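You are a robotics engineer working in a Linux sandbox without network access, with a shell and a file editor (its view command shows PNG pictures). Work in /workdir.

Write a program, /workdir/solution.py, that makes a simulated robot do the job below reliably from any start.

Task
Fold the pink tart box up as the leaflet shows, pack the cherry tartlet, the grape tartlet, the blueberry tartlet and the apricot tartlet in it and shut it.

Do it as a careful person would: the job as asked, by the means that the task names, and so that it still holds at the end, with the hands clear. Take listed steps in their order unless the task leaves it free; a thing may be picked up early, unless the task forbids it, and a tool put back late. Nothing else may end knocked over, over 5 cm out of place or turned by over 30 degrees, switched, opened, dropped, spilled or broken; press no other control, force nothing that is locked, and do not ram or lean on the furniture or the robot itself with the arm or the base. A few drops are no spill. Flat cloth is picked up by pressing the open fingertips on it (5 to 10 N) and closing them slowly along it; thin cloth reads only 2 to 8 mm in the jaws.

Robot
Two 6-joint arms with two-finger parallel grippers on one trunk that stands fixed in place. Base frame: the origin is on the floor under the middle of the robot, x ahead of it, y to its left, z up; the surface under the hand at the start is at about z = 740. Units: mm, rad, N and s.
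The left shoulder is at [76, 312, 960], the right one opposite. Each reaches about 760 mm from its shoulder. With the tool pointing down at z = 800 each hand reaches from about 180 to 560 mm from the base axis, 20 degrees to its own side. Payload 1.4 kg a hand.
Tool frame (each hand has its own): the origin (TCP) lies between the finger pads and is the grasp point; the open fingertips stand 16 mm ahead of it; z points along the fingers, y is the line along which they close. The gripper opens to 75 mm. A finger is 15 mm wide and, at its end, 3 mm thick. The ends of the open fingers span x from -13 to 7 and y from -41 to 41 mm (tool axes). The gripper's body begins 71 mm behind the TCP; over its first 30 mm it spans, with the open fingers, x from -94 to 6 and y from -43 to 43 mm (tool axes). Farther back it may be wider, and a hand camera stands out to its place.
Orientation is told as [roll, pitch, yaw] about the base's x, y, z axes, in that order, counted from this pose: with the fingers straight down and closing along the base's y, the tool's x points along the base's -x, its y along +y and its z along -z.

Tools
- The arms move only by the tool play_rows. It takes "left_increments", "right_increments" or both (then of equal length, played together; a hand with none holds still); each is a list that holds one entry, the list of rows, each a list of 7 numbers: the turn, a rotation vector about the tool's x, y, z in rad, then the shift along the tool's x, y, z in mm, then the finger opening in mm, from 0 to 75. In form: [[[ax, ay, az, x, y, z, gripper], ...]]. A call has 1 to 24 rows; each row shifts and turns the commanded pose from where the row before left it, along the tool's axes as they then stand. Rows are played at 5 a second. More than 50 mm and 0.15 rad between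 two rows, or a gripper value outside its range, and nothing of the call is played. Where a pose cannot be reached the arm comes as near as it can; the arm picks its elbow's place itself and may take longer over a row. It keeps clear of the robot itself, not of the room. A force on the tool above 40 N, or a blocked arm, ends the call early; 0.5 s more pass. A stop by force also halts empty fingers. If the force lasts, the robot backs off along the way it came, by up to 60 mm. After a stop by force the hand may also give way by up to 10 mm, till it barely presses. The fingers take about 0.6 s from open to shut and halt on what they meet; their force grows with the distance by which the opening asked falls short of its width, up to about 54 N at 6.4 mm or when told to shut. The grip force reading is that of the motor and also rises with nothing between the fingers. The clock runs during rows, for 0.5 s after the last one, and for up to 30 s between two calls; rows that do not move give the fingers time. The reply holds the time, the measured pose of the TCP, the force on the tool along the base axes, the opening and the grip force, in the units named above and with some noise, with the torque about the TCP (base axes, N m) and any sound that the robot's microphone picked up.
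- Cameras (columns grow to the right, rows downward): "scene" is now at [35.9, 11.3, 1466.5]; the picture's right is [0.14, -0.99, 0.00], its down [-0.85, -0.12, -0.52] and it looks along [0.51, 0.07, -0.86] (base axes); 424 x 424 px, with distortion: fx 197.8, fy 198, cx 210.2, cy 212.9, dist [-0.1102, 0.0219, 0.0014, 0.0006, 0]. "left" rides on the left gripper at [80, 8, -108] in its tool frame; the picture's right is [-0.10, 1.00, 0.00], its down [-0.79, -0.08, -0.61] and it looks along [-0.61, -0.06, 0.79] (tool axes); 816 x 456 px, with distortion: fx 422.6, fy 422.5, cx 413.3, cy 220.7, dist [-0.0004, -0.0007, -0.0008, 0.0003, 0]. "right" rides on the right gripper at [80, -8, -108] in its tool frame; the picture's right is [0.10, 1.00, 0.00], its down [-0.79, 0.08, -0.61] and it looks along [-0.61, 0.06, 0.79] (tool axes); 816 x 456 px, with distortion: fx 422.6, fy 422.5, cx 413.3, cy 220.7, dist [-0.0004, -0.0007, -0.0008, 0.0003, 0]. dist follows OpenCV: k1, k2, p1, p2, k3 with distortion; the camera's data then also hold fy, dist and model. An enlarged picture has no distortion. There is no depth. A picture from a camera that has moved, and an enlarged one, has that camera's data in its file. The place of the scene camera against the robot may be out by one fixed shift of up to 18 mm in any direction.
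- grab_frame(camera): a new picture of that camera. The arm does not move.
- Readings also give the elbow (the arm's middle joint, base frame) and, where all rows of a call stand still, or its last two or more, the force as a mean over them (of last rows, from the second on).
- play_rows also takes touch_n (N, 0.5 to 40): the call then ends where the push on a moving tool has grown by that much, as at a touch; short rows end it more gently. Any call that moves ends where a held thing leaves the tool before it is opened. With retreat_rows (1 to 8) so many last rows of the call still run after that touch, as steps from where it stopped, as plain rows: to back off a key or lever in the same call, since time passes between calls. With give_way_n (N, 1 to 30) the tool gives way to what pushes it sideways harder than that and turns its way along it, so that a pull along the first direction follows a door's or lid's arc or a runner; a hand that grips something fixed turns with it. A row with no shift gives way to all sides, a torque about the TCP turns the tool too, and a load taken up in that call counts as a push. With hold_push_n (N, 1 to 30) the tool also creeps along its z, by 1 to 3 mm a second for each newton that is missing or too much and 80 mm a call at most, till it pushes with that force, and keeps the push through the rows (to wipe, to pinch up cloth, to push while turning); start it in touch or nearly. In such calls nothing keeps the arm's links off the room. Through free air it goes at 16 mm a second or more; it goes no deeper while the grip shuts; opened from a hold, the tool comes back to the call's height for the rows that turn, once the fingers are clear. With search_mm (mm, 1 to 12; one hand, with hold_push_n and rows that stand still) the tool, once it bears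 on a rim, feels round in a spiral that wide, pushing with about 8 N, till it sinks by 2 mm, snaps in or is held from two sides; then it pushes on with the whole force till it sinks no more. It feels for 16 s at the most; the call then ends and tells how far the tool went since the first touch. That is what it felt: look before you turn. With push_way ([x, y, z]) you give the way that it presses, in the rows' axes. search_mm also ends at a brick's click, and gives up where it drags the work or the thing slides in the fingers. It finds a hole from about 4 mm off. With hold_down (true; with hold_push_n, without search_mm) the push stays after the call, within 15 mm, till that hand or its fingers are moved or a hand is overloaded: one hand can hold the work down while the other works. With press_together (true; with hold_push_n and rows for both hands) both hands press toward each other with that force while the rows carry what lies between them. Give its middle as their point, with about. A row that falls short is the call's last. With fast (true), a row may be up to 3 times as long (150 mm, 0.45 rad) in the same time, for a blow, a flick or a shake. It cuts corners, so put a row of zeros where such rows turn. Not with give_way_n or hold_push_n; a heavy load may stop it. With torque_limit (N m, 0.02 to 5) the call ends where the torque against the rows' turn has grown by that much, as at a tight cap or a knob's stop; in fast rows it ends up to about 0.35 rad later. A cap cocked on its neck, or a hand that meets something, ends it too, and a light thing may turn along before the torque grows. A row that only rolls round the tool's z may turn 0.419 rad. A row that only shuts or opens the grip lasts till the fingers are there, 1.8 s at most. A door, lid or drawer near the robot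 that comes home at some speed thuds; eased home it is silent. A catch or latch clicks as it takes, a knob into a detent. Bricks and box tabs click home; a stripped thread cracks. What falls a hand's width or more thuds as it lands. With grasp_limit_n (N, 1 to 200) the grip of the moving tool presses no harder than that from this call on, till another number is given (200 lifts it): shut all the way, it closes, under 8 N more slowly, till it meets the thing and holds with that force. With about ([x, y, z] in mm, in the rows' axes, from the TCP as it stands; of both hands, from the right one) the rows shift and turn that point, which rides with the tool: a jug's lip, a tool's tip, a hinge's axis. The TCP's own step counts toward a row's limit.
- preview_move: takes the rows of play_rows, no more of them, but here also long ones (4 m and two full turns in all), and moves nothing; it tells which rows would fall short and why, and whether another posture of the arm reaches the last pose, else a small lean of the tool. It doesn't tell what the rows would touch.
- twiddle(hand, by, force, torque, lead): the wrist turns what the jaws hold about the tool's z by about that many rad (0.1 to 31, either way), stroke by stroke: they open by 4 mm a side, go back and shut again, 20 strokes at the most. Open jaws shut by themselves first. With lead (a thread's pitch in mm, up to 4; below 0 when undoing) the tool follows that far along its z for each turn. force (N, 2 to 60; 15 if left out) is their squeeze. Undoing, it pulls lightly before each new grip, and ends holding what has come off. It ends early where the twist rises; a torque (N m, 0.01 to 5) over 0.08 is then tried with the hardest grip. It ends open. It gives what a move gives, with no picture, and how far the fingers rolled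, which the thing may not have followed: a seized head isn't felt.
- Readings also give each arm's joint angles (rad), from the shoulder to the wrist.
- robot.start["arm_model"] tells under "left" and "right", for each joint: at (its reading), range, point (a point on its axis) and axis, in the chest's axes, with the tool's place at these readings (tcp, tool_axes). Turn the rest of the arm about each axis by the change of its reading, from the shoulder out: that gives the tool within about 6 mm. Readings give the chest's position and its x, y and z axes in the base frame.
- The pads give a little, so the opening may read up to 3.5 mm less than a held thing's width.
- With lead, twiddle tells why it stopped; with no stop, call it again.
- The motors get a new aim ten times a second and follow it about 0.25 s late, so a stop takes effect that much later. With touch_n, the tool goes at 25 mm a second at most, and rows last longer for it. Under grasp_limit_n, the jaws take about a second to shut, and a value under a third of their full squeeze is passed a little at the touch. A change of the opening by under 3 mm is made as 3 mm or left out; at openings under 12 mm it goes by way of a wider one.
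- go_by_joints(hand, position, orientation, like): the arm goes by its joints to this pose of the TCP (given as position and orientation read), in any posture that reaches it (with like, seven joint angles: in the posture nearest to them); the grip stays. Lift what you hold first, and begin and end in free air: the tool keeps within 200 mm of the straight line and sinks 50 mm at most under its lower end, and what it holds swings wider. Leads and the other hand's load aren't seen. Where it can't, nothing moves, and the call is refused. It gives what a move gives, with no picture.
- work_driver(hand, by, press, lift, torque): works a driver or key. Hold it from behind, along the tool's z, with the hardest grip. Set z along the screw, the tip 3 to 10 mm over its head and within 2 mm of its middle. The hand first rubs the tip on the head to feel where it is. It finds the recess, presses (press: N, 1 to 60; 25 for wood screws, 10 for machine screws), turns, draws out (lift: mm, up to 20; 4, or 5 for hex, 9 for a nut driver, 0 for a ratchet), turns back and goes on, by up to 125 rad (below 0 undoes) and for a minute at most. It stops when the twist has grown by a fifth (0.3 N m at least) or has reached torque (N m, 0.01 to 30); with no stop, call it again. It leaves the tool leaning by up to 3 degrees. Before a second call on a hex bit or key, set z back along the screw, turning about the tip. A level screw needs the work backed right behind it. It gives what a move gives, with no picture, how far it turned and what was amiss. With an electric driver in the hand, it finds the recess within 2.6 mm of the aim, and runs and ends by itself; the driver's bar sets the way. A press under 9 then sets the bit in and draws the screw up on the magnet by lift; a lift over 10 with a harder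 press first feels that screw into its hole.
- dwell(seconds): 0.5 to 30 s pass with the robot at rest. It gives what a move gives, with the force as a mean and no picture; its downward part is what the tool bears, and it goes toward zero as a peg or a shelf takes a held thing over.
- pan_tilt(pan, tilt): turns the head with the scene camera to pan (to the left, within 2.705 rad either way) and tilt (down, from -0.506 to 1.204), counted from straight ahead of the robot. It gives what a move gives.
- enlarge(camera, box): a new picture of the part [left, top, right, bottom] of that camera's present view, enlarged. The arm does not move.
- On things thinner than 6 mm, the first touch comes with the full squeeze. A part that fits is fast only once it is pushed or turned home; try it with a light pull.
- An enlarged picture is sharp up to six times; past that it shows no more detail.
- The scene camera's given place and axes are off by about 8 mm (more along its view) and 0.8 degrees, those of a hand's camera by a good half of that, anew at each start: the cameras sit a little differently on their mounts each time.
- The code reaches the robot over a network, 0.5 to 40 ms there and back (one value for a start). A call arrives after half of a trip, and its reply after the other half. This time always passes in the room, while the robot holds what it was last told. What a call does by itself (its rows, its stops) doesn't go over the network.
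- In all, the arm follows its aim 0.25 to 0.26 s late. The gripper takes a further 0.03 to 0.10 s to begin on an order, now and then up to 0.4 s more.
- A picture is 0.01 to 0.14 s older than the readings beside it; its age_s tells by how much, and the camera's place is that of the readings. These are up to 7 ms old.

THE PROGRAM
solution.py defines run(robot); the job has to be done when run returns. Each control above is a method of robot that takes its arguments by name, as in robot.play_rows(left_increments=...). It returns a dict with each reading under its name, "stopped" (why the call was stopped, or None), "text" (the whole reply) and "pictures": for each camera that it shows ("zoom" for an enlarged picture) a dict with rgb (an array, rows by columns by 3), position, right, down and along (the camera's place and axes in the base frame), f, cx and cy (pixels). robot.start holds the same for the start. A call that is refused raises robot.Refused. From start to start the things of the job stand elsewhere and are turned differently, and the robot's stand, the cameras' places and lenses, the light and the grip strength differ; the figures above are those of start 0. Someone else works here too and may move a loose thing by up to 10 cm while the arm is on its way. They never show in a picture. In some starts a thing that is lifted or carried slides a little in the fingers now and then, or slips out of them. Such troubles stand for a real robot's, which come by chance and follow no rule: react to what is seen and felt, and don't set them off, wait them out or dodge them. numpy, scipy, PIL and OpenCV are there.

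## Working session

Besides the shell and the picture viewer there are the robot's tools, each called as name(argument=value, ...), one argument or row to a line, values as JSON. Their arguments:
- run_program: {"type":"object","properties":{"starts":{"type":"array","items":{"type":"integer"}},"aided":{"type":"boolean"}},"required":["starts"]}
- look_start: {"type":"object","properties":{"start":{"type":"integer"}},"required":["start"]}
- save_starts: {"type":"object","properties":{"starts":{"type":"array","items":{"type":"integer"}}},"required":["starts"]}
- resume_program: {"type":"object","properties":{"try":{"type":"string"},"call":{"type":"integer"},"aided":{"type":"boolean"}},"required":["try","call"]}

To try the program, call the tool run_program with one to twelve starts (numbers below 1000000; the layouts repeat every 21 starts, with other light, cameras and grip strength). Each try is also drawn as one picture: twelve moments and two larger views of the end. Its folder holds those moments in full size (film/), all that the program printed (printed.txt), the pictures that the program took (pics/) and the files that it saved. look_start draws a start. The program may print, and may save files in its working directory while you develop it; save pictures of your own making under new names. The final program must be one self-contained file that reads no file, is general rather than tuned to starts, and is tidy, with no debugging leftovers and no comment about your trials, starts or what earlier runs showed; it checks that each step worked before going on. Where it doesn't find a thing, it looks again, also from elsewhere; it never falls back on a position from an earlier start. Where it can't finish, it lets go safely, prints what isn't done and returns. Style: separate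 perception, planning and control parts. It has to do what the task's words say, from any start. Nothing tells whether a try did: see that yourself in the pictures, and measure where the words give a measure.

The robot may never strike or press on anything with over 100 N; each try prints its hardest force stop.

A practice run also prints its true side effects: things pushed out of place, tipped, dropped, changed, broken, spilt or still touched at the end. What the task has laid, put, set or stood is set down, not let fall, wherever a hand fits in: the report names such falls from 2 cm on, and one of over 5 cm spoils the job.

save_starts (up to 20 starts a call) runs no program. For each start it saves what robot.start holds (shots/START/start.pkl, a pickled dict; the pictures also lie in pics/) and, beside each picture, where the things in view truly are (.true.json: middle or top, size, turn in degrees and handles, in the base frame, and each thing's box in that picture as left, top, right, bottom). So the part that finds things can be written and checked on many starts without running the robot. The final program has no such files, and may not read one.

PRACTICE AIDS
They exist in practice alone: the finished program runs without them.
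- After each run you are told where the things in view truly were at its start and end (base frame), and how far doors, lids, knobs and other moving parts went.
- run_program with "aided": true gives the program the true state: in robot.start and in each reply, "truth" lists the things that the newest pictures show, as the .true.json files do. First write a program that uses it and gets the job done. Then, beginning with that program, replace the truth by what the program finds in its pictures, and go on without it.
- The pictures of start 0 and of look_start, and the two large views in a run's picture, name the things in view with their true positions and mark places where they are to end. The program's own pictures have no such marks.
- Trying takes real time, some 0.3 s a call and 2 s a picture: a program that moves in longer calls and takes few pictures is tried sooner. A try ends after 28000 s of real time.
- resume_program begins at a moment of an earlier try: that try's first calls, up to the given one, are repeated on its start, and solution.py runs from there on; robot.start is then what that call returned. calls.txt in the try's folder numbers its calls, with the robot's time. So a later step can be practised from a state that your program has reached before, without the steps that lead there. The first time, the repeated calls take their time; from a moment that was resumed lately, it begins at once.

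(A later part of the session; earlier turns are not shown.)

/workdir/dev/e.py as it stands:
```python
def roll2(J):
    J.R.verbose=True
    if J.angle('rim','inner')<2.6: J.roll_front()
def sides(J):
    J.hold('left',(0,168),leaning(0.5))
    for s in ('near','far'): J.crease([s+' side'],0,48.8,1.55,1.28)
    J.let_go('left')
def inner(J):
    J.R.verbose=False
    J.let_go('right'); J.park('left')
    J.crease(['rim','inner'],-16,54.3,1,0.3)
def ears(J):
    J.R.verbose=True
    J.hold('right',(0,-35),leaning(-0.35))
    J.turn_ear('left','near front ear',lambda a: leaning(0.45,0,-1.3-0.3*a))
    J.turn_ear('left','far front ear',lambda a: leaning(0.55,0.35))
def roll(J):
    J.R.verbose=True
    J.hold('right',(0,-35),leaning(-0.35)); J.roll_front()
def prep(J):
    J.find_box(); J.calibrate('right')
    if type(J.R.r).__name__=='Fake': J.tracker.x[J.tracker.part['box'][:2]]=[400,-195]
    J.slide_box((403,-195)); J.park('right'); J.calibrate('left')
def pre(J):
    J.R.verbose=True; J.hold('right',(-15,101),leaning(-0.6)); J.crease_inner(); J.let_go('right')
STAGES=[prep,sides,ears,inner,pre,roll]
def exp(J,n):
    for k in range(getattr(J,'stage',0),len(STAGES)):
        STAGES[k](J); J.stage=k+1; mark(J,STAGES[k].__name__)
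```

```bash
cd /workdir && ls && wc -l src/* dev/* && cat mk.sh
```

```text
bak
dev
mk.sh
pics
runs
shots
solution.py
src
start0
tmp
   222 src/a_geometry.py
   468 src/b_perception.py
   199 src/c_planning.py
   251 src/d_control.py
   235 src/e_job.py
    26 dev/an1.py
    39 dev/an2.py
    21 dev/blk.py
    14 dev/brief.py
   105 dev/dbg.py
    43 dev/dry.py
    29 dev/e.py
    60 dev/fing.py
    68 dev/flat.py
    44 dev/kin.py
    75 dev/lib0.py
    24 dev/marg.py
    22 dev/mont.py
    23 dev/pin.py
    14 dev/reach.py
    25 dev/util.py
  2007 total
#!/bin/bash
cd /workdir; cat src/[a-z]_*.py dev/dbg.py dev/e.py > solution.py; python3 solution.py; date
```

```bash
cd /workdir && cat src/a_geometry.py
```

```text
"""Fold the pink tart box, pack the four tartlets in it and shut it.

Units are mm, rad, N and s.  Box axes: x across the box (away from the robot), y towards its
front wall, z up from the table.  Panels are described as they lie in the flat blank.
"""
import contextlib
import re

import cv2
import numpy as np
from scipy.ndimage import map_coordinates
from scipy.spatial.transform import Rotation

# ======================================================================================
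# Geometry
# ======================================================================================

TABLE = 740.0
EX, EY, EZ = np.eye(3)
HANDS = ("left", "right")
POINTING_DOWN = np.diag([-1.0, 1.0, -1.0])


class Failed(Exception):
    """A step could not be done."""


def vec(*values):
    return np.array(values, float)


def unit(v):
    v = np.asarray(v, float)
    return v / np.maximum(np.linalg.norm(v, axis=-1, keepdims=True), 1e-12)


def cross(a, b):
    return a[..., [1, 2, 0]] * b[..., [2, 0, 1]] - a[..., [2, 0, 1]] * b[..., [1, 2, 0]]


def turn(v):
    """Rotation matrix of a rotation vector."""
    return cv2.Rodrigues(np.asarray(v, float))[0]


def turn_of(matrix):
    """Rotation vector of a rotation matrix."""
    return Rotation.from_matrix(matrix).as_rotvec()


def pose(rotation=np.eye(3), position=(0, 0, 0)):
    matrix = np.eye(4)
    matrix[:3, :3], matrix[:3, 3] = rotation, position
    return matrix


def turn_about(point, v):
    rotation = turn(v)
    return pose(rotation, point - rotation @ point)


def apply(matrix, points):
    return np.asarray(points, float) @ matrix[:3, :3].T + matrix[:3, 3]


def axes(z, x):
    """Rotation with the given z axis and its x axis as near to x as can be."""
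    z = unit(z)
    x = unit(np.asarray(x, float) - z * np.dot(x, z))
    return np.stack([x, cross(z, x), z], 1)


def blend(a, b, share):
    """The pose that lies that share of the way from a to b."""
    rotation = a[:3, :3] @ turn(share * turn_of(a[:3, :3].T @ b[:3, :3]))
    return pose(rotation, a[:3, 3] + share * (b[:3, 3] - a[:3, 3]))


def hinge_twist(point, axis):
    """Motion (shift of the origin, turn) made by a unit turn about an axis through a point."""
    return np.concatenate([cross(point, axis), axis], -1)


def rigid_twists(point, frame=np.eye(3)):
    """Six twists: shifts along the frame's axes, then turns about them through the point."""
    return np.vstack([np.hstack([frame.T, np.zeros((3, 3))]), hinge_twist(point[None], frame.T)])


# ======================================================================================
# The box
# ======================================================================================

CARD = 3.0
HALF_WIDTH, HALF_LENGTH, HEIGHT = 81.5, 86.5, 49.0


class Panel:
    """One stiff piece of the blank.  Its outline starts and ends on the crease it hangs from."""

    def __init__(self, name, parent, pivot, axis, outline, creases=()):
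        self.name, self.parent = name, parent
        self.pivot, self.axis = vec(*pivot, CARD / 2), vec(*axis, 0)
        self.outline = np.array(outline, float)
        self.cuts = [(a, b) for i, (a, b) in enumerate(zip(self.outline, self.outline[1:])) if i not in creases]
        hull = cv2.convexHull(self.outline.astype(np.float32))[:, 0].astype(float)
        self.middle = hull.mean(0)
        normals = unit(np.roll(hull, -1, 0) - hull)[:, ::-1] * [1, -1]
        self.normals = normals * np.sign(((hull - self.middle) * normals).sum(1))[:, None]
        self.limits = (hull * self.normals).sum(1)

    def outside(self, points):
        """How far points of the blank's plane lie outside the panel (below 0 within it)."""
        return (points[..., :2] @ self.normals.T - self.limits).max(-1)


def make_panels():
    def mirrored(half):
        return half + [(-x, y) for x, y in half[::-1]]

    panels = [
        Panel("base", None, (0, 0), (0, 0), mirrored([(81.5, -86.5), (81.5, 86.5)]), range(3)),
        Panel("front", "base", (0, 86.5), (1, 0), mirrored([(81.5, 86.5), (82.9, 92), (82.9, 136.8)]), [0, 2, 4]),
        Panel("rim", "front", (0, 135.5), (1, 0), mirrored([(78.3, 135.5), (78.3, 142.5)]), range(3)),
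        Panel("inner", "rim", (0, 142.5), (1, 0),
              mirrored([(78.3, 142.5), (75.8, 189.8), (62, 189.8), (60.5, 192.7), (29, 192.7), (27.5, 189.8)])),
        Panel("back", "base", (0, -86.5), (-1, 0), mirrored([(81.7, -86.5), (81.7, -135.5)]), [1]),
        Panel("lid", "back", (0, -135.5), (-1, 0), mirrored([(77.7, -135.5), (77.7, -298.5)]), range(3)),
        Panel("flap", "lid", (0, -298.5), (-1, 0), mirrored([(72, -298.5), (61, -340)]))]
    for side, s in (("far", 1), ("near", -1)):
        def placed(points):
            return [(s * x, y) for x, y in points]

        panels += [
            Panel(f"{side} side", "base", (s * 81.5, 0), (0, -s),
                  placed([(81.5, 84), (130.3, 84), (130.3, -84), (81.5, -84)]), [0, 2]),
            Panel(f"{side} front ear", f"{side} side", (0, 83.5), (1, 0),
                  placed([(84.6, 83.5), (84.6, 143.6), (118, 143.6), (128.4, 123.6), (128.4, 83.5)])),
            Panel(f"{side} back ear", f"{side} side", (0, -83.5), (-1, 0),
                  placed([(85, -83.5), (85, -139.4), (119, -139.4), (128.7, -119.5), (128.7, -83.5)])),
            Panel(f"{side} wing", "lid", (s * 77, 0), (0, -s),
                  placed([(77.7, -142), (85, -144), (93, -150.5), (101, -159), (109, -171), (118.3, -186.5),
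                          (118.3, -276.3), (77.7, -291.5)]))]
    return {panel.name: panel for panel in panels}


PANELS = make_panels()
HINGES = [name for name in PANELS if name != "base"]
SLOTS = [np.array([(s * 26.3, 78), (s * 63.2, 78), (s * 63.2, 82.7), (s * 26.3, 82.7), (s * 26.3, 78)]) for s in (1, -1)]


def lineage(name):
    """The hinges that move a panel."""
    return [] if name == "base" else lineage(PANELS[name].parent) + [name]


def fold(base, angles):
    """For each panel the pose that takes it from the flat blank to where it is."""
    poses = {"base": base}
    for name in HINGES:
        panel = PANELS[name]
        poses[name] = poses[panel.parent] @ turn_about(panel.pivot, panel.axis * angles.get(name, 0.0))
    return poses


# ======================================================================================
# The arms
# ======================================================================================

TIP = vec(3, 0, 15)


class Chain:
    """Kinematics of one arm.  Poses are those of the TCP."""

    USED = [0, 1, 3, 4, 5, 6]

    def __init__(self, start, hand):
        model = start["arm_model"][hand]
        chest = vec(*start["chest position"])
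        self.zero = vec(*model["at"])[self.USED]
        self.low, self.high = np.array(model["range"])[self.USED].T
        self.points = np.array(model["point"])[self.USED] + chest
        self.axes = unit(np.array(model["axis"])[self.USED])
        self.tool = pose(axes(model["tool_axes"][2], model["tool_axes"][0]), model["tcp"] + chest)

    def links(self, q):
        """The tool's pose, and a point and the direction of each joint's axis."""
        moved, points, directions = np.eye(4), np.empty((6, 3)), np.empty((6, 3))
        for j in range(6):
            points[j], directions[j] = apply(moved, self.points[j]), moved[:3, :3] @ self.axes[j]
            moved = moved @ turn_about(self.points[j], self.axes[j] * (q[j] - self.zero[j]))
        return moved @ self.tool, points, directions

    def forward(self, q):
        return self.links(q)[0]

    def solve(self, goal, q):
        """Joint angles near q for a pose, and what is left of the miss (about mm)."""
        q = np.array(q, float)
        for _ in range(40):
            tool, points, directions = self.links(q)
            miss = np.r_[(goal[:3, 3] - tool[:3, 3]) / 200, turn_of(goal[:3, :3] @ tool[:3, :3].T)]
            if np.abs(miss).max() < 5e-5:
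                break
            jacobian = np.vstack([cross(directions, tool[:3, 3] - points).T / 200, directions.T])
            step = np.linalg.solve(jacobian.T @ jacobian + 1e-4 * np.eye(6), jacobian.T @ miss)
            q = q + step * min(1.0, 0.4 / np.abs(step).max())
        return q, 200 * np.linalg.norm(miss)

    def guess(self, goal):
        """A posture from which solve finds the usual, elbow-up solution."""
        dx, dy = goal[:2, 3] - self.points[0, :2]
        return vec(np.arctan2(dy, dx) * self.axes[0, 2], 0.8, 1.3, 0.6, 1.57, 0.0)

    def margin(self, q):
        """How far the nearest joint is from its end."""
        return min((q - self.low).min(), (self.high - q).min())

    def torques(self, q, force, point=TIP, moment=(0, 0, 0)):
        """Joint torques (N m) that make a point of the tool push with a force, and twist with a moment."""
        tool, points, directions = self.links(q)
        return cross(directions, apply(tool, point) - points) @ force / 1000 + directions @ moment
```

```bash
cd /workdir && cat src/c_planning.py
```

```text
# ======================================================================================
# Planning
# ======================================================================================

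CREASE_STRENGTH = 1.2e-3
WIDEST = 75.0


class Step:
    """A waypoint: the tool's true pose, the opening, the force to push with, and the speed (mm/s) to get there."""

    def __init__(self, tool, opening=None, push=(0, 0, 0), speed=100.0, rows=1, point=TIP, twist=(0, 0, 0)):
        self.tool, self.opening, self.speed, self.rows, self.point = tool, opening, speed, rows, point
        self.push = np.r_[push, twist + cross(tool[:3, :3] @ (point - TIP), vec(*push)) / 1000]


def pointing(frame, place, z, x, point=TIP):
    """The pose that has a point of the tool at a place, with the tool's axes as given, all in a frame."""
    rotation = axes(z, x)
    return frame @ pose(rotation, np.asarray(place, float) - rotation @ point)


def rest_after(bend):
    """The angle to which a crease springs back from a bend."""
    return 0.6 * max(bend - 0.3, 0.0)


def bend_for(rest):
    return min(rest / 0.6 + 0.3, np.pi)


def crease_moment(crease, bend, rest):
    """N m that hold a crease at a bend."""
    length = np.linalg.norm(PANELS[crease].outline[0] - PANELS[crease].outline[-1])
    return CREASE_STRENGTH * length * np.clip((bend - rest) / (bend_for(rest) - rest), 0, 1)


def in_steps(openings, first):
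    """Openings changed only by steps that the gripper makes."""
    made = []
    for opening in openings:
        if abs(opening - first) > 1.5:
            first += np.sign(opening - first) * max(abs(opening - first), 3.1)
        first = float(np.clip(first, 0, WIDEST))
        made.append(first)
    return made


def widest_foot(width, rest):
    """How far inside a crease one fingertip can stand while the other clears the panel's edge."""
    return min(WIDEST - 4.5 - width * np.cos(rest) - CARD / 2 * np.sin(rest), width + 7)


def plan_lift(width, rest, foot, tilts):
    """Openings to expect while the hand tilts about its foot and the other pad carries the panel's edge."""
    angles = np.arange(rest, 2.6, 0.01)
    out, up = foot + width * np.cos(angles), width * np.sin(angles)
    carrying = np.maximum.accumulate(np.arctan2(up, out) - np.arcsin(np.minimum(up[0] / np.hypot(out, up), 1)))
    openings = [out[0]]
    for tilt in tilts:
        lead = np.interp(tilt, carrying, angles) - tilt
        openings.append(max(foot * np.cos(tilt) + (width * np.cos(lead) if lead < 1 else 0), openings[-1] - 6))
    return openings[1:]


def plan_flatten(width, rest, foot, bend):
    """Rows of (tilt, opening, angle of the panel, lever) that lay a raised panel over towards the foot.

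    The pad pushes the panel's edge until the two lie flush; from there on the fingertip presses its face.
    """
    lever = min(0.6 * width, 0.58 * foot)
    peak, rows = np.arcsin(lever / foot), []
    for angle in np.linspace(rest, bend, int((bend - rest) / 0.2) + 2):
        along, normal = vec(np.cos(angle), np.sin(angle)), vec(np.sin(angle), -np.cos(angle))
        hinge = vec(foot, -CARD / 2)
        if angle < np.pi / 2 + peak:
            tilt = np.interp(angle, [rest, np.pi / 2 + peak], [0.06, peak])
            rows.append((tilt, (hinge + width * along + CARD / 2 * normal) @ [np.cos(tilt), np.sin(tilt)], angle, width))
        else:
            tip = hinge + lever * along + CARD / 2 * normal
            if (hinge + width * along - CARD / 2 * normal) @ unit(tip) < 1:
                break
            rows.append((np.arctan2(tip[1], tip[0]), np.linalg.norm(tip), angle, lever))
    return rows


class Pinch:
    """Poses of a hand astride a crease: x runs outwards from the crease, z up from the table.

    The foot is the fingertip that stands inside the crease; a tilt raises the other one.
    """

    def __init__(self, poses, crease, along, side):
        panel = PANELS[crease]
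        origin = panel.pivot * [1, 1, 0] + np.abs(panel.axis) * along
        self.frame, self.side = poses[panel.parent] @ pose(axes(EZ, cross(EZ, panel.axis)), origin), side

    def foot(self, opening):
        return TIP - self.side * EY * opening / 2

    def tool(self, tilt, opening, x, z):
        return pointing(self.frame, (x, 0, z), (np.sin(tilt), 0, -np.cos(tilt)), self.side * EY, self.foot(opening))

    def step(self, tilt, opening, x, z=3.5, press=0.0, moment=0.0, grip=None, speed=300.0, rows=1):
        """grip is the opening asked for, where that is not the one expected."""
        return Step(self.tool(tilt, opening, x, z), opening if grip is None else grip, -press * EZ, speed, rows,
                    self.foot(opening), -moment * self.frame[:3, 1])


def leaning(forwards, sideways=0.0, roll=0.0):
    """The hand's turn in box axes when it leans towards the front wall and towards the robot."""
    return turn(-EX * forwards) @ turn(-EY * sideways) @ turn(EZ * roll) @ POINTING_DOWN


def finger_points(opening, sides=(1, -1)):
    """Points along the edges of the fingers."""
    z = np.arange(-62, 15.1, 1.0)
    back = np.interp(z, (-62, -35, 0, 12.3, 15), (-60, -42.2, -19.3, -8.7, -7))
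    thick = np.interp(z, (-62, -10, 15), (27, 6.4, 2.2))
    return np.vstack([np.c_[x + 0 * z, side * (opening / 2 + y + 0 * z), z]
                      for side in sides for x in (6.5, back) for y in (0, thick)])


def touching(poses, name, spot, rotation, points, tip=TIP, gap=0.0):
    """The tool's pose with its tip over a spot of a panel's outer face, and the fingers that far from the face."""
    tool = pose(rotation, apply(poses[name], (*spot, 0)) - rotation @ tip)
    local = apply(np.linalg.inv(poses[name]) @ tool, points)
    depth = local[PANELS[name].outside(local) < 0, 2].max()
    return pose(position=-poses[name][:3, 2] * (depth + gap)) @ tool


def plan_ear(box, angles, ear, rotation, bend):
    """Steps that bring the shut fingers down outside an ear, that push it round, and that let it spring back.

    rotation gives the hand's turn in box axes for an angle of the ear.
    """
    panel, rest, radius = PANELS[ear], angles[ear], 40.0
    spot = np.sign(panel.middle) * (113, 83.5 + radius)

    def step(angle, gap=0.0, pushing=False):
        side = np.interp(angle, (rest, rest + 1), (angles[panel.parent], max(angles[panel.parent], 1.42)))
        poses = fold(box, {**angles, ear: angle, panel.parent: side})
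        tool = touching(poses, ear, spot, box[:3, :3] @ rotation(angle), finger_points(0), gap=gap)
        force = crease_moment(ear, angle, rest) * 1000 / radius if pushing else 0.0
        return Step(tool, 0, force * poses[ear][:3, 2], speed=70)

    first, back = step(rest, 9), max(rest, rest_after(bend))
    last = step(back, 5)
    return ([Step(pose(position=EZ * 45) @ first.tool, 0), first],
            [step(angle, pushing=True) for angle in np.linspace(rest, bend, 9)],
            [*(step(angle) for angle in np.linspace(bend, back, 5)[1:-1]), last, Step(pose(position=EZ * 45) @ last.tool)])


def plan_sweep(box, angles, creases, spot, rotation, bend, first=None):
    """Steps in which the shut fingers push a panel round its creases from its rest to a bend.

    rotation gives the hand's turn in box axes for each bend.
    """
    name, rest, steps = creases[-1], sum(angles[crease] for crease in creases), []
    lever = np.linalg.norm(cross(vec(*spot, CARD / 2) - PANELS[name].pivot, PANELS[name].axis))
    for angle in np.linspace(rest, bend, int(abs(bend - rest) * lever / 9) + 2):
        poses = fold(box, {**angles, **dict.fromkeys(creases, angle / len(creases))})
        tool = touching(poses, name, spot, box[:3, :3] @ rotation(angle), finger_points(0))
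        tool[2, 3] += max(TABLE + 3.5 - apply(tool, TIP)[2], 0)
        force = crease_moment(name, angle / len(creases), rest / len(creases)) * 1000 / (lever + 7 * (len(creases) - 1))
        steps.append(Step(tool, 0, force * poses[name][:3, 2], speed=70))
    return steps


def plan_roll(box, angles):
    """Steps that raise the front wall, and steps that then roll the inner wall over.

    One finger stays behind the front wall while the other carries the inner wall round.
    """
    front, doubled = angles["front"], angles["rim"] + angles["inner"]

    def step(wall, bend, tilt, lever=32.0):
        poses = fold(np.eye(4), {"front": wall, "rim": bend / 2, "inner": bend / 2})
        rotation = leaning(tilt, 0.4 * np.clip(bend - 1.2, 0, 1))
        tip = apply(touching(poses, "inner", (0, 142.5 + lever), rotation, finger_points(0, [-1])), TIP)
        inward = crease_moment("inner", bend / 2, doubled / 2) * 1000 / (lever + 4) * poses["inner"][:3, 2]
        outside = (apply(poses["front"], np.linspace((0, HALF_LENGTH, 0), (0, 137, 0))) - tip) @ rotation
        opening = outside[outside[:, 2] < 0, 1].max()
        lacking = crease_moment("front", wall, front) * 1300 - cross(tip - PANELS["front"].pivot, inward)[0]
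        finger = TIP - EY * opening / 2
        return Step(box @ pose(rotation, tip - rotation @ finger), opening,
                    box[:3, :3] @ (inward - EY * max(lacking, 0) / 45), 70, 1, finger)

    stages = np.radians([(66, 56, 66), (67, 74, 56), (68, 90, 45), (68, 106, 33), (72, 122, 20), (82, 138, 7), (87, 155, 0), (90, 172, 0)])
    rolling = [step(*stage) for stage in np.array([np.interp(np.arange(0, 7.1, 0.5), range(8), column) for column in stages.T]).T]
    raising = plan_sweep(box, angles, ["front"], (0, HALF_LENGTH + 41), lambda wall: leaning(np.interp(wall, (0.3, 1.1), (0.6, 1.15))), 1.15)
    for opening in np.linspace(0, rolling[0].opening, 5)[1:-1]:
        last = raising[-1]
        raising.append(Step(last.tool @ pose(position=EY * (last.opening - opening) / 2), opening, last.push[:3]))
    for planned, opening in zip(raising + rolling, in_steps([planned.opening for planned in raising + rolling], 0)):
        planned.opening = opening
    return raising, rolling
```

```bash
cd /workdir && cat src/d_control.py
```

```text
# ======================================================================================
# Control
# ======================================================================================

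STIFFNESS = vec(80, 80, 80, 10, 10, 10)
BACKLASH = vec(0.0033, 0.0012, 0.0005, 0.0015, 0.0024, 0.0022)
SLUGGISH = vec(0, 0, 0, 0.5, 0.5, 0.5)
ROW_TIME = 0.2


class Arm:
    """What is known of one arm: its readings, its commanded posture and its joints' friction."""

    def __init__(self, start, hand):
        self.hand, self.chain = hand, Chain(start, hand)
        self.ahead = vec(0.005, 0.019, 0.008, 0.012, 0.0145, 0.012)
        self.astern = -vec(0.005, 0.025, 0.018, 0.014, 0.0145, 0.012)
        self.command = self.chain.zero.copy()
        self.lead, self.push, self.trim = np.zeros((3, 6))
        self.read(start)
        self.goal, self.grip = self.q.copy(), min(75.0, self.opening)

    def read(self, reply):
        rotation = Rotation.from_euler("xyz", reply[f"{self.hand}_orientation"]).as_matrix() @ POINTING_DOWN
        rough = vec(*reply[f"{self.hand}_joint angles"])[Chain.USED]
        self.motors = self.chain.solve(pose(rotation, reply[f"{self.hand}_position"]), rough)[0]
        self.strain = self.command - self.motors
        self.q = self.motors - BACKLASH * self.leaning(self.strain)
        self.opening = reply[f"{self.hand}_opening"]
        self.force = vec(*reply[f"{self.hand}_contact_force"])

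    def leaning(self, strain):
        return np.clip((2 * strain - self.ahead - self.astern) / (0.7 * (self.ahead - self.astern)), -1, 1)

    def command_for(self, goal, push, following):
        """The posture to command so that the arm, trailing by its friction, comes to the goal and pushes."""
        self.lead = np.clip(self.lead + 6 * (goal - self.goal), self.astern, self.ahead)
        self.goal, self.push = goal, push
        goal = goal + SLUGGISH * (following - goal)
        return goal + self.lead + self.trim + BACKLASH * self.leaning(self.lead) + self.chain.torques(goal, push[:3], TIP, push[3:]) / STIFFNESS

    def halt(self, command):
        """Take note that a call was cut short at this commanded posture."""
        self.command, self.goal = command.copy(), self.q.copy()
        self.lead, self.push, self.trim = np.zeros((3, 6))

    def correct(self, before):
        """After a short move from a posture: take as load what the joints' strain has beyond friction and the push.

        Returns the force of that load.
        """
        spare = self.strain - self.chain.torques(self.goal, self.push[:3], TIP, self.push[3:]) / STIFFNESS
        moved = self.q - before
        lead = np.clip(spare - self.trim, self.astern, self.ahead)
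        lead += 0.7 * (np.where(moved > 0, self.ahead, self.astern) - lead) * (np.abs(moved) > 0.002)
        self.trim = spare - lead
        self.lead, self.goal = np.clip(lead + 4 * (self.goal - self.q), self.astern, self.ahead), self.q.copy()
        levers = np.array([self.chain.torques(self.q, axis) for axis in np.eye(3)]).T
        return np.linalg.lstsq(levers / np.sqrt(STIFFNESS)[:, None], self.trim * np.sqrt(STIFFNESS), rcond=None)[0]

    def learn_friction(self, moved):
        """After a move in free air, in which each joint last went by moved."""
        for bound, going in ((self.ahead, moved > 0.008), (self.astern, moved < -0.008)):
            going &= np.abs(self.strain - bound) < 0.015
            bound[going] += 0.2 * (self.strain - bound)[going]
        self.ahead, self.astern = np.maximum(self.ahead, 0.002), np.minimum(self.astern, -0.002)

    def rows_to(self, command, opening, pieces):
        """Rows for play_rows that take the commanded pose to that of the given posture."""
        before, after, rows = self.chain.forward(self.command), self.chain.forward(command), []
        rotation = turn_of(before[:3, :3].T @ after[:3, :3]) / pieces
        shift = (after[:3, 3] - before[:3, 3]) / pieces
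        for k in range(pieces):
            rows.append([*rotation.tolist(), *(shift @ before[:3, :3] @ turn(k * rotation)).tolist(), float(np.clip(opening, 0, WIDEST))])
        self.command, self.grip = command, opening
        return rows

    def pieces_to(self, command):
        step = np.linalg.inv(self.chain.forward(self.command)) @ self.chain.forward(command)
        return int(max(np.linalg.norm(step[:3, 3]) / 48, np.linalg.norm(turn_of(step[:3, :3])) / 0.145)) + 1


class Motion:
    """Moves both arms through true poses."""

    def __init__(self, robot):
        self.robot = robot
        self.arms = {hand: Arm(robot.start, hand) for hand in HANDS}
        self.tracker = Tracker({hand: arm.chain for hand, arm in self.arms.items()})

    def call(self, control, **arguments):
        reply = getattr(self.robot, control)(**arguments)
        for arm in self.arms.values():
            arm.read(reply)
        return reply

    def tool(self, hand):
        """Where the tool truly is."""
        return self.tracker.links(hand, self.arms[hand].q)[0]

    def aim(self, hand):
        """Where the tool was last sent."""
        return self.tracker.links(hand, self.arms[hand].goal)[0]

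    def posture(self, hand, tool, near=None):
        """Joint angles for a true pose, or None where the arm cannot get there."""
        chain = self.arms[hand].chain
        q, miss = self.tracker.solve(hand, tool, chain.guess(tool) if near is None else near)
        if near is None:
            q, miss = self.tracker.solve(hand, tool, (q + np.pi) % (2 * np.pi) - np.pi)
        return q if miss < 1 and chain.margin(q) > 0.04 else None

    def jump(self, hand, q):
        """Go to a posture by the robot's own planner, which also makes the commanded pose known."""
        arm = self.arms[hand]
        goal = arm.chain.forward(q)
        arm.command = q.copy()
        self.call("go_by_joints", hand=hand, position=goal[:3, 3].tolist(), like=np.insert(q, 2, 0).tolist(),
                  orientation=Rotation.from_matrix(goal[:3, :3] @ POINTING_DOWN).as_euler("xyz").tolist())
        arm.goal, arm.lead, arm.push, arm.trim = arm.q.copy(), arm.strain.copy(), np.zeros(6), np.zeros(6)

    def end_of(self, hand, track):
        arm = self.arms[hand]
        return track[-1] if track else (arm.goal, arm.push, arm.grip)

    def track_of(self, hand, steps, after=()):
        """Posture, push and opening for each row of straight moves through the steps."""
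        track = list(after)
        q, push, opening = self.end_of(hand, track)
        tool = self.tracker.links(hand, q)[0]
        for step in steps:
            lead = pose(position=step.point)
            way = max(np.linalg.norm(apply(step.tool, step.point) - apply(tool, step.point)),
                      180 * np.linalg.norm(turn_of(tool[:3, :3].T @ step.tool[:3, :3])))
            count = max(step.rows, int(np.ceil(way / (step.speed * ROW_TIME) - 0.2)))
            opening = opening if step.opening is None else step.opening
            for share in np.arange(1, count + 1) / count:
                q = self.posture(hand, blend(tool @ lead, step.tool @ lead, share) @ np.linalg.inv(lead), q)
                if q is None:
                    raise Failed(f"the {hand} arm cannot reach {np.round(step.tool[:3, 3])}")
                track.append((q, push + share * (step.push - push), opening))
            tool, push = step.tool, step.push
        return track

    def swing_of(self, hand, q, opening=None, after=()):
        """The track of a move by the joints, easing off at its end."""
        chain, (first, _, grip) = self.arms[hand].chain, self.end_of(hand, after)
        way = np.linalg.norm(chain.forward(q)[:3, 3] - chain.forward(first)[:3, 3])
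        count = int(max(way / 32, np.abs(q - first).max() / 0.11)) + 2
        shares = 1 - (1 - np.arange(1, count + 1) / count) ** 1.3
        return [*after, *((first + share * (q - first), np.zeros(6), grip if opening is None else opening) for share in shares)]

    def get_clear(self, hand, opening):
        """From wherever a move has ended: ease off, open, and rise as nearly straight as the joints allow."""
        arm, tool, track = self.arms[hand], self.tool(hand), []
        q = arm.q
        for height in (2, 4, 6, 12, 25, 40, 60, 80):
            q = self.tracker.solve(hand, pose(position=EZ * height) @ tool, q)[0]
            q = np.clip(q, arm.chain.low + 0.1, arm.chain.high - 0.1)
            track.append((q, arm.push * max(0.0, 1 - height / 6), opening))
        with contextlib.suppress(Failed):
            self.play({hand: track}, grasp_limit_n=200)
        self.jump(hand, q)

    def travel(self, hand, tool, opening=None, clear=75.0):
        """Go to a pose through free air, crossing with the fingertips at least that high over the table."""
        def over(place):
            lowest = min(apply(place, TIP + s * EY * WIDEST / 2)[2] for s in (1, -1))
            return pose(position=EZ * max(TABLE + clear - lowest, 0)) @ place

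        q = self.posture(hand, over(tool))
        if q is None:
            raise Failed(f"the {hand} arm cannot reach {np.round(tool[:3, 3])}")
        now = self.aim(hand)
        track = self.track_of(hand, [] if np.allclose(over(now), now, atol=5) else [Step(over(now))])
        track = self.swing_of(hand, q, opening, track)
        self.play({hand: self.track_of(hand, [] if np.allclose(over(tool), tool) else [Step(tool, speed=80)], track)}, free=True)

    def play(self, tracks, free=False, trimmed=False, **options):
        """Play the hands' tracks together.  free tells that they touch nothing."""
        length = max(len(track) for track in tracks.values())
        rows = {hand: [] for hand in tracks}
        moved = {hand: np.zeros(6) for hand in tracks}
        commands = []
        for k in range(length):
            due = {}
            for hand, track in tracks.items():
                arm = self.arms[hand]
                q, push, opening = track[min(k, len(track) - 1)]
                if k < len(track):
                    moved[hand] = q - arm.goal
                if not trimmed:
                    arm.trim = arm.trim * (1 - 1 / max(min(length, 3) - k, 1))
                due[hand] = np.clip(arm.command_for(q, push, track[min(k + 1, len(track) - 1)][0]), arm.chain.low + 0.02, arm.chain.high - 0.02), opening
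            pieces = max(self.arms[hand].pieces_to(due[hand][0]) for hand in due)
            for hand in due:
                rows[hand] += self.arms[hand].rows_to(*due[hand], pieces)
            commands += [{hand: due[hand][0] for hand in due}] * pieces
        for first in range(0, len(commands), 24):
            reply = self.call("play_rows", **{f"{hand}_increments": [rows[hand][first:first + 24]] for hand in rows}, **options)
            short = [reply[key] for key in reply if "as far as the arm can" in key]
            if reply["stopped"] or short:
                for hand in rows:
                    row = first + int(re.search(r"\d+", short[0]).group()) - 1 if short else None
                    self.arms[hand].halt(self.arms[hand].motors if reply["stopped"] else commands[row][hand])
                raise Failed(f"a move was cut short ({reply['stopped'] or short[0]})")
        if free:
            for hand in tracks:
                self.arms[hand].learn_friction(moved[hand])

    def move(self, hand, *steps, **options):
        self.play({hand: self.track_of(hand, steps)}, **options)

    def follow(self, hand, steps, most, within=np.inf, **options):
        """Go through the steps one by one, making up after each for what resists.

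        Returns the steps that were reached, to within that distance, with no more than that much extra force.
        """
        arm = self.arms[hand]
        for count, step in enumerate(steps):
            for _ in range(5):
                before = arm.q
                self.move(hand, step, trimmed=True, **options)
                if np.linalg.norm(arm.correct(before)) > most:
                    return steps[:count]
                if np.linalg.norm(apply(self.tool(hand), step.point) - apply(step.tool, step.point)) < within:
                    break
        return steps

    def retrace(self, hand, steps, **options):
        """Go back through steps, pushing no more."""
        self.move(hand, *(Step(step.tool, step.opening, speed=120) for step in steps[::-1]), **options)

    def settle(self, hand, tool, within=1.2, tries=4):
        """In free air: bring the fingertips to within that distance of where the pose has them."""
        arm = self.arms[hand]
        for attempt in range(tries + 1):
            miss = np.linalg.norm(apply(tool, TIP) - apply(self.tool(hand), TIP))
            goal = self.posture(hand, tool, arm.q)
            if miss < within or attempt == tries or goal is None:
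                return miss
            error = goal - arm.q
            lever = np.abs(arm.chain.torques(arm.q, unit(apply(tool, TIP) - apply(self.tool(hand), TIP)))) * 1000
            going = np.abs(error) * np.maximum(lever, 100) > 0.4
            slack = np.where(error > 0, np.maximum(arm.ahead, arm.strain), np.minimum(arm.astern, arm.strain))
            arm.lead = np.where(going, slack, arm.strain)
            command = np.where(going, goal + slack + BACKLASH * np.sign(error), arm.command)
            arm.goal = goal
            self.call("play_rows", **{f"{hand}_increments": [arm.rows_to(command, arm.grip, arm.pieces_to(command))]})
```

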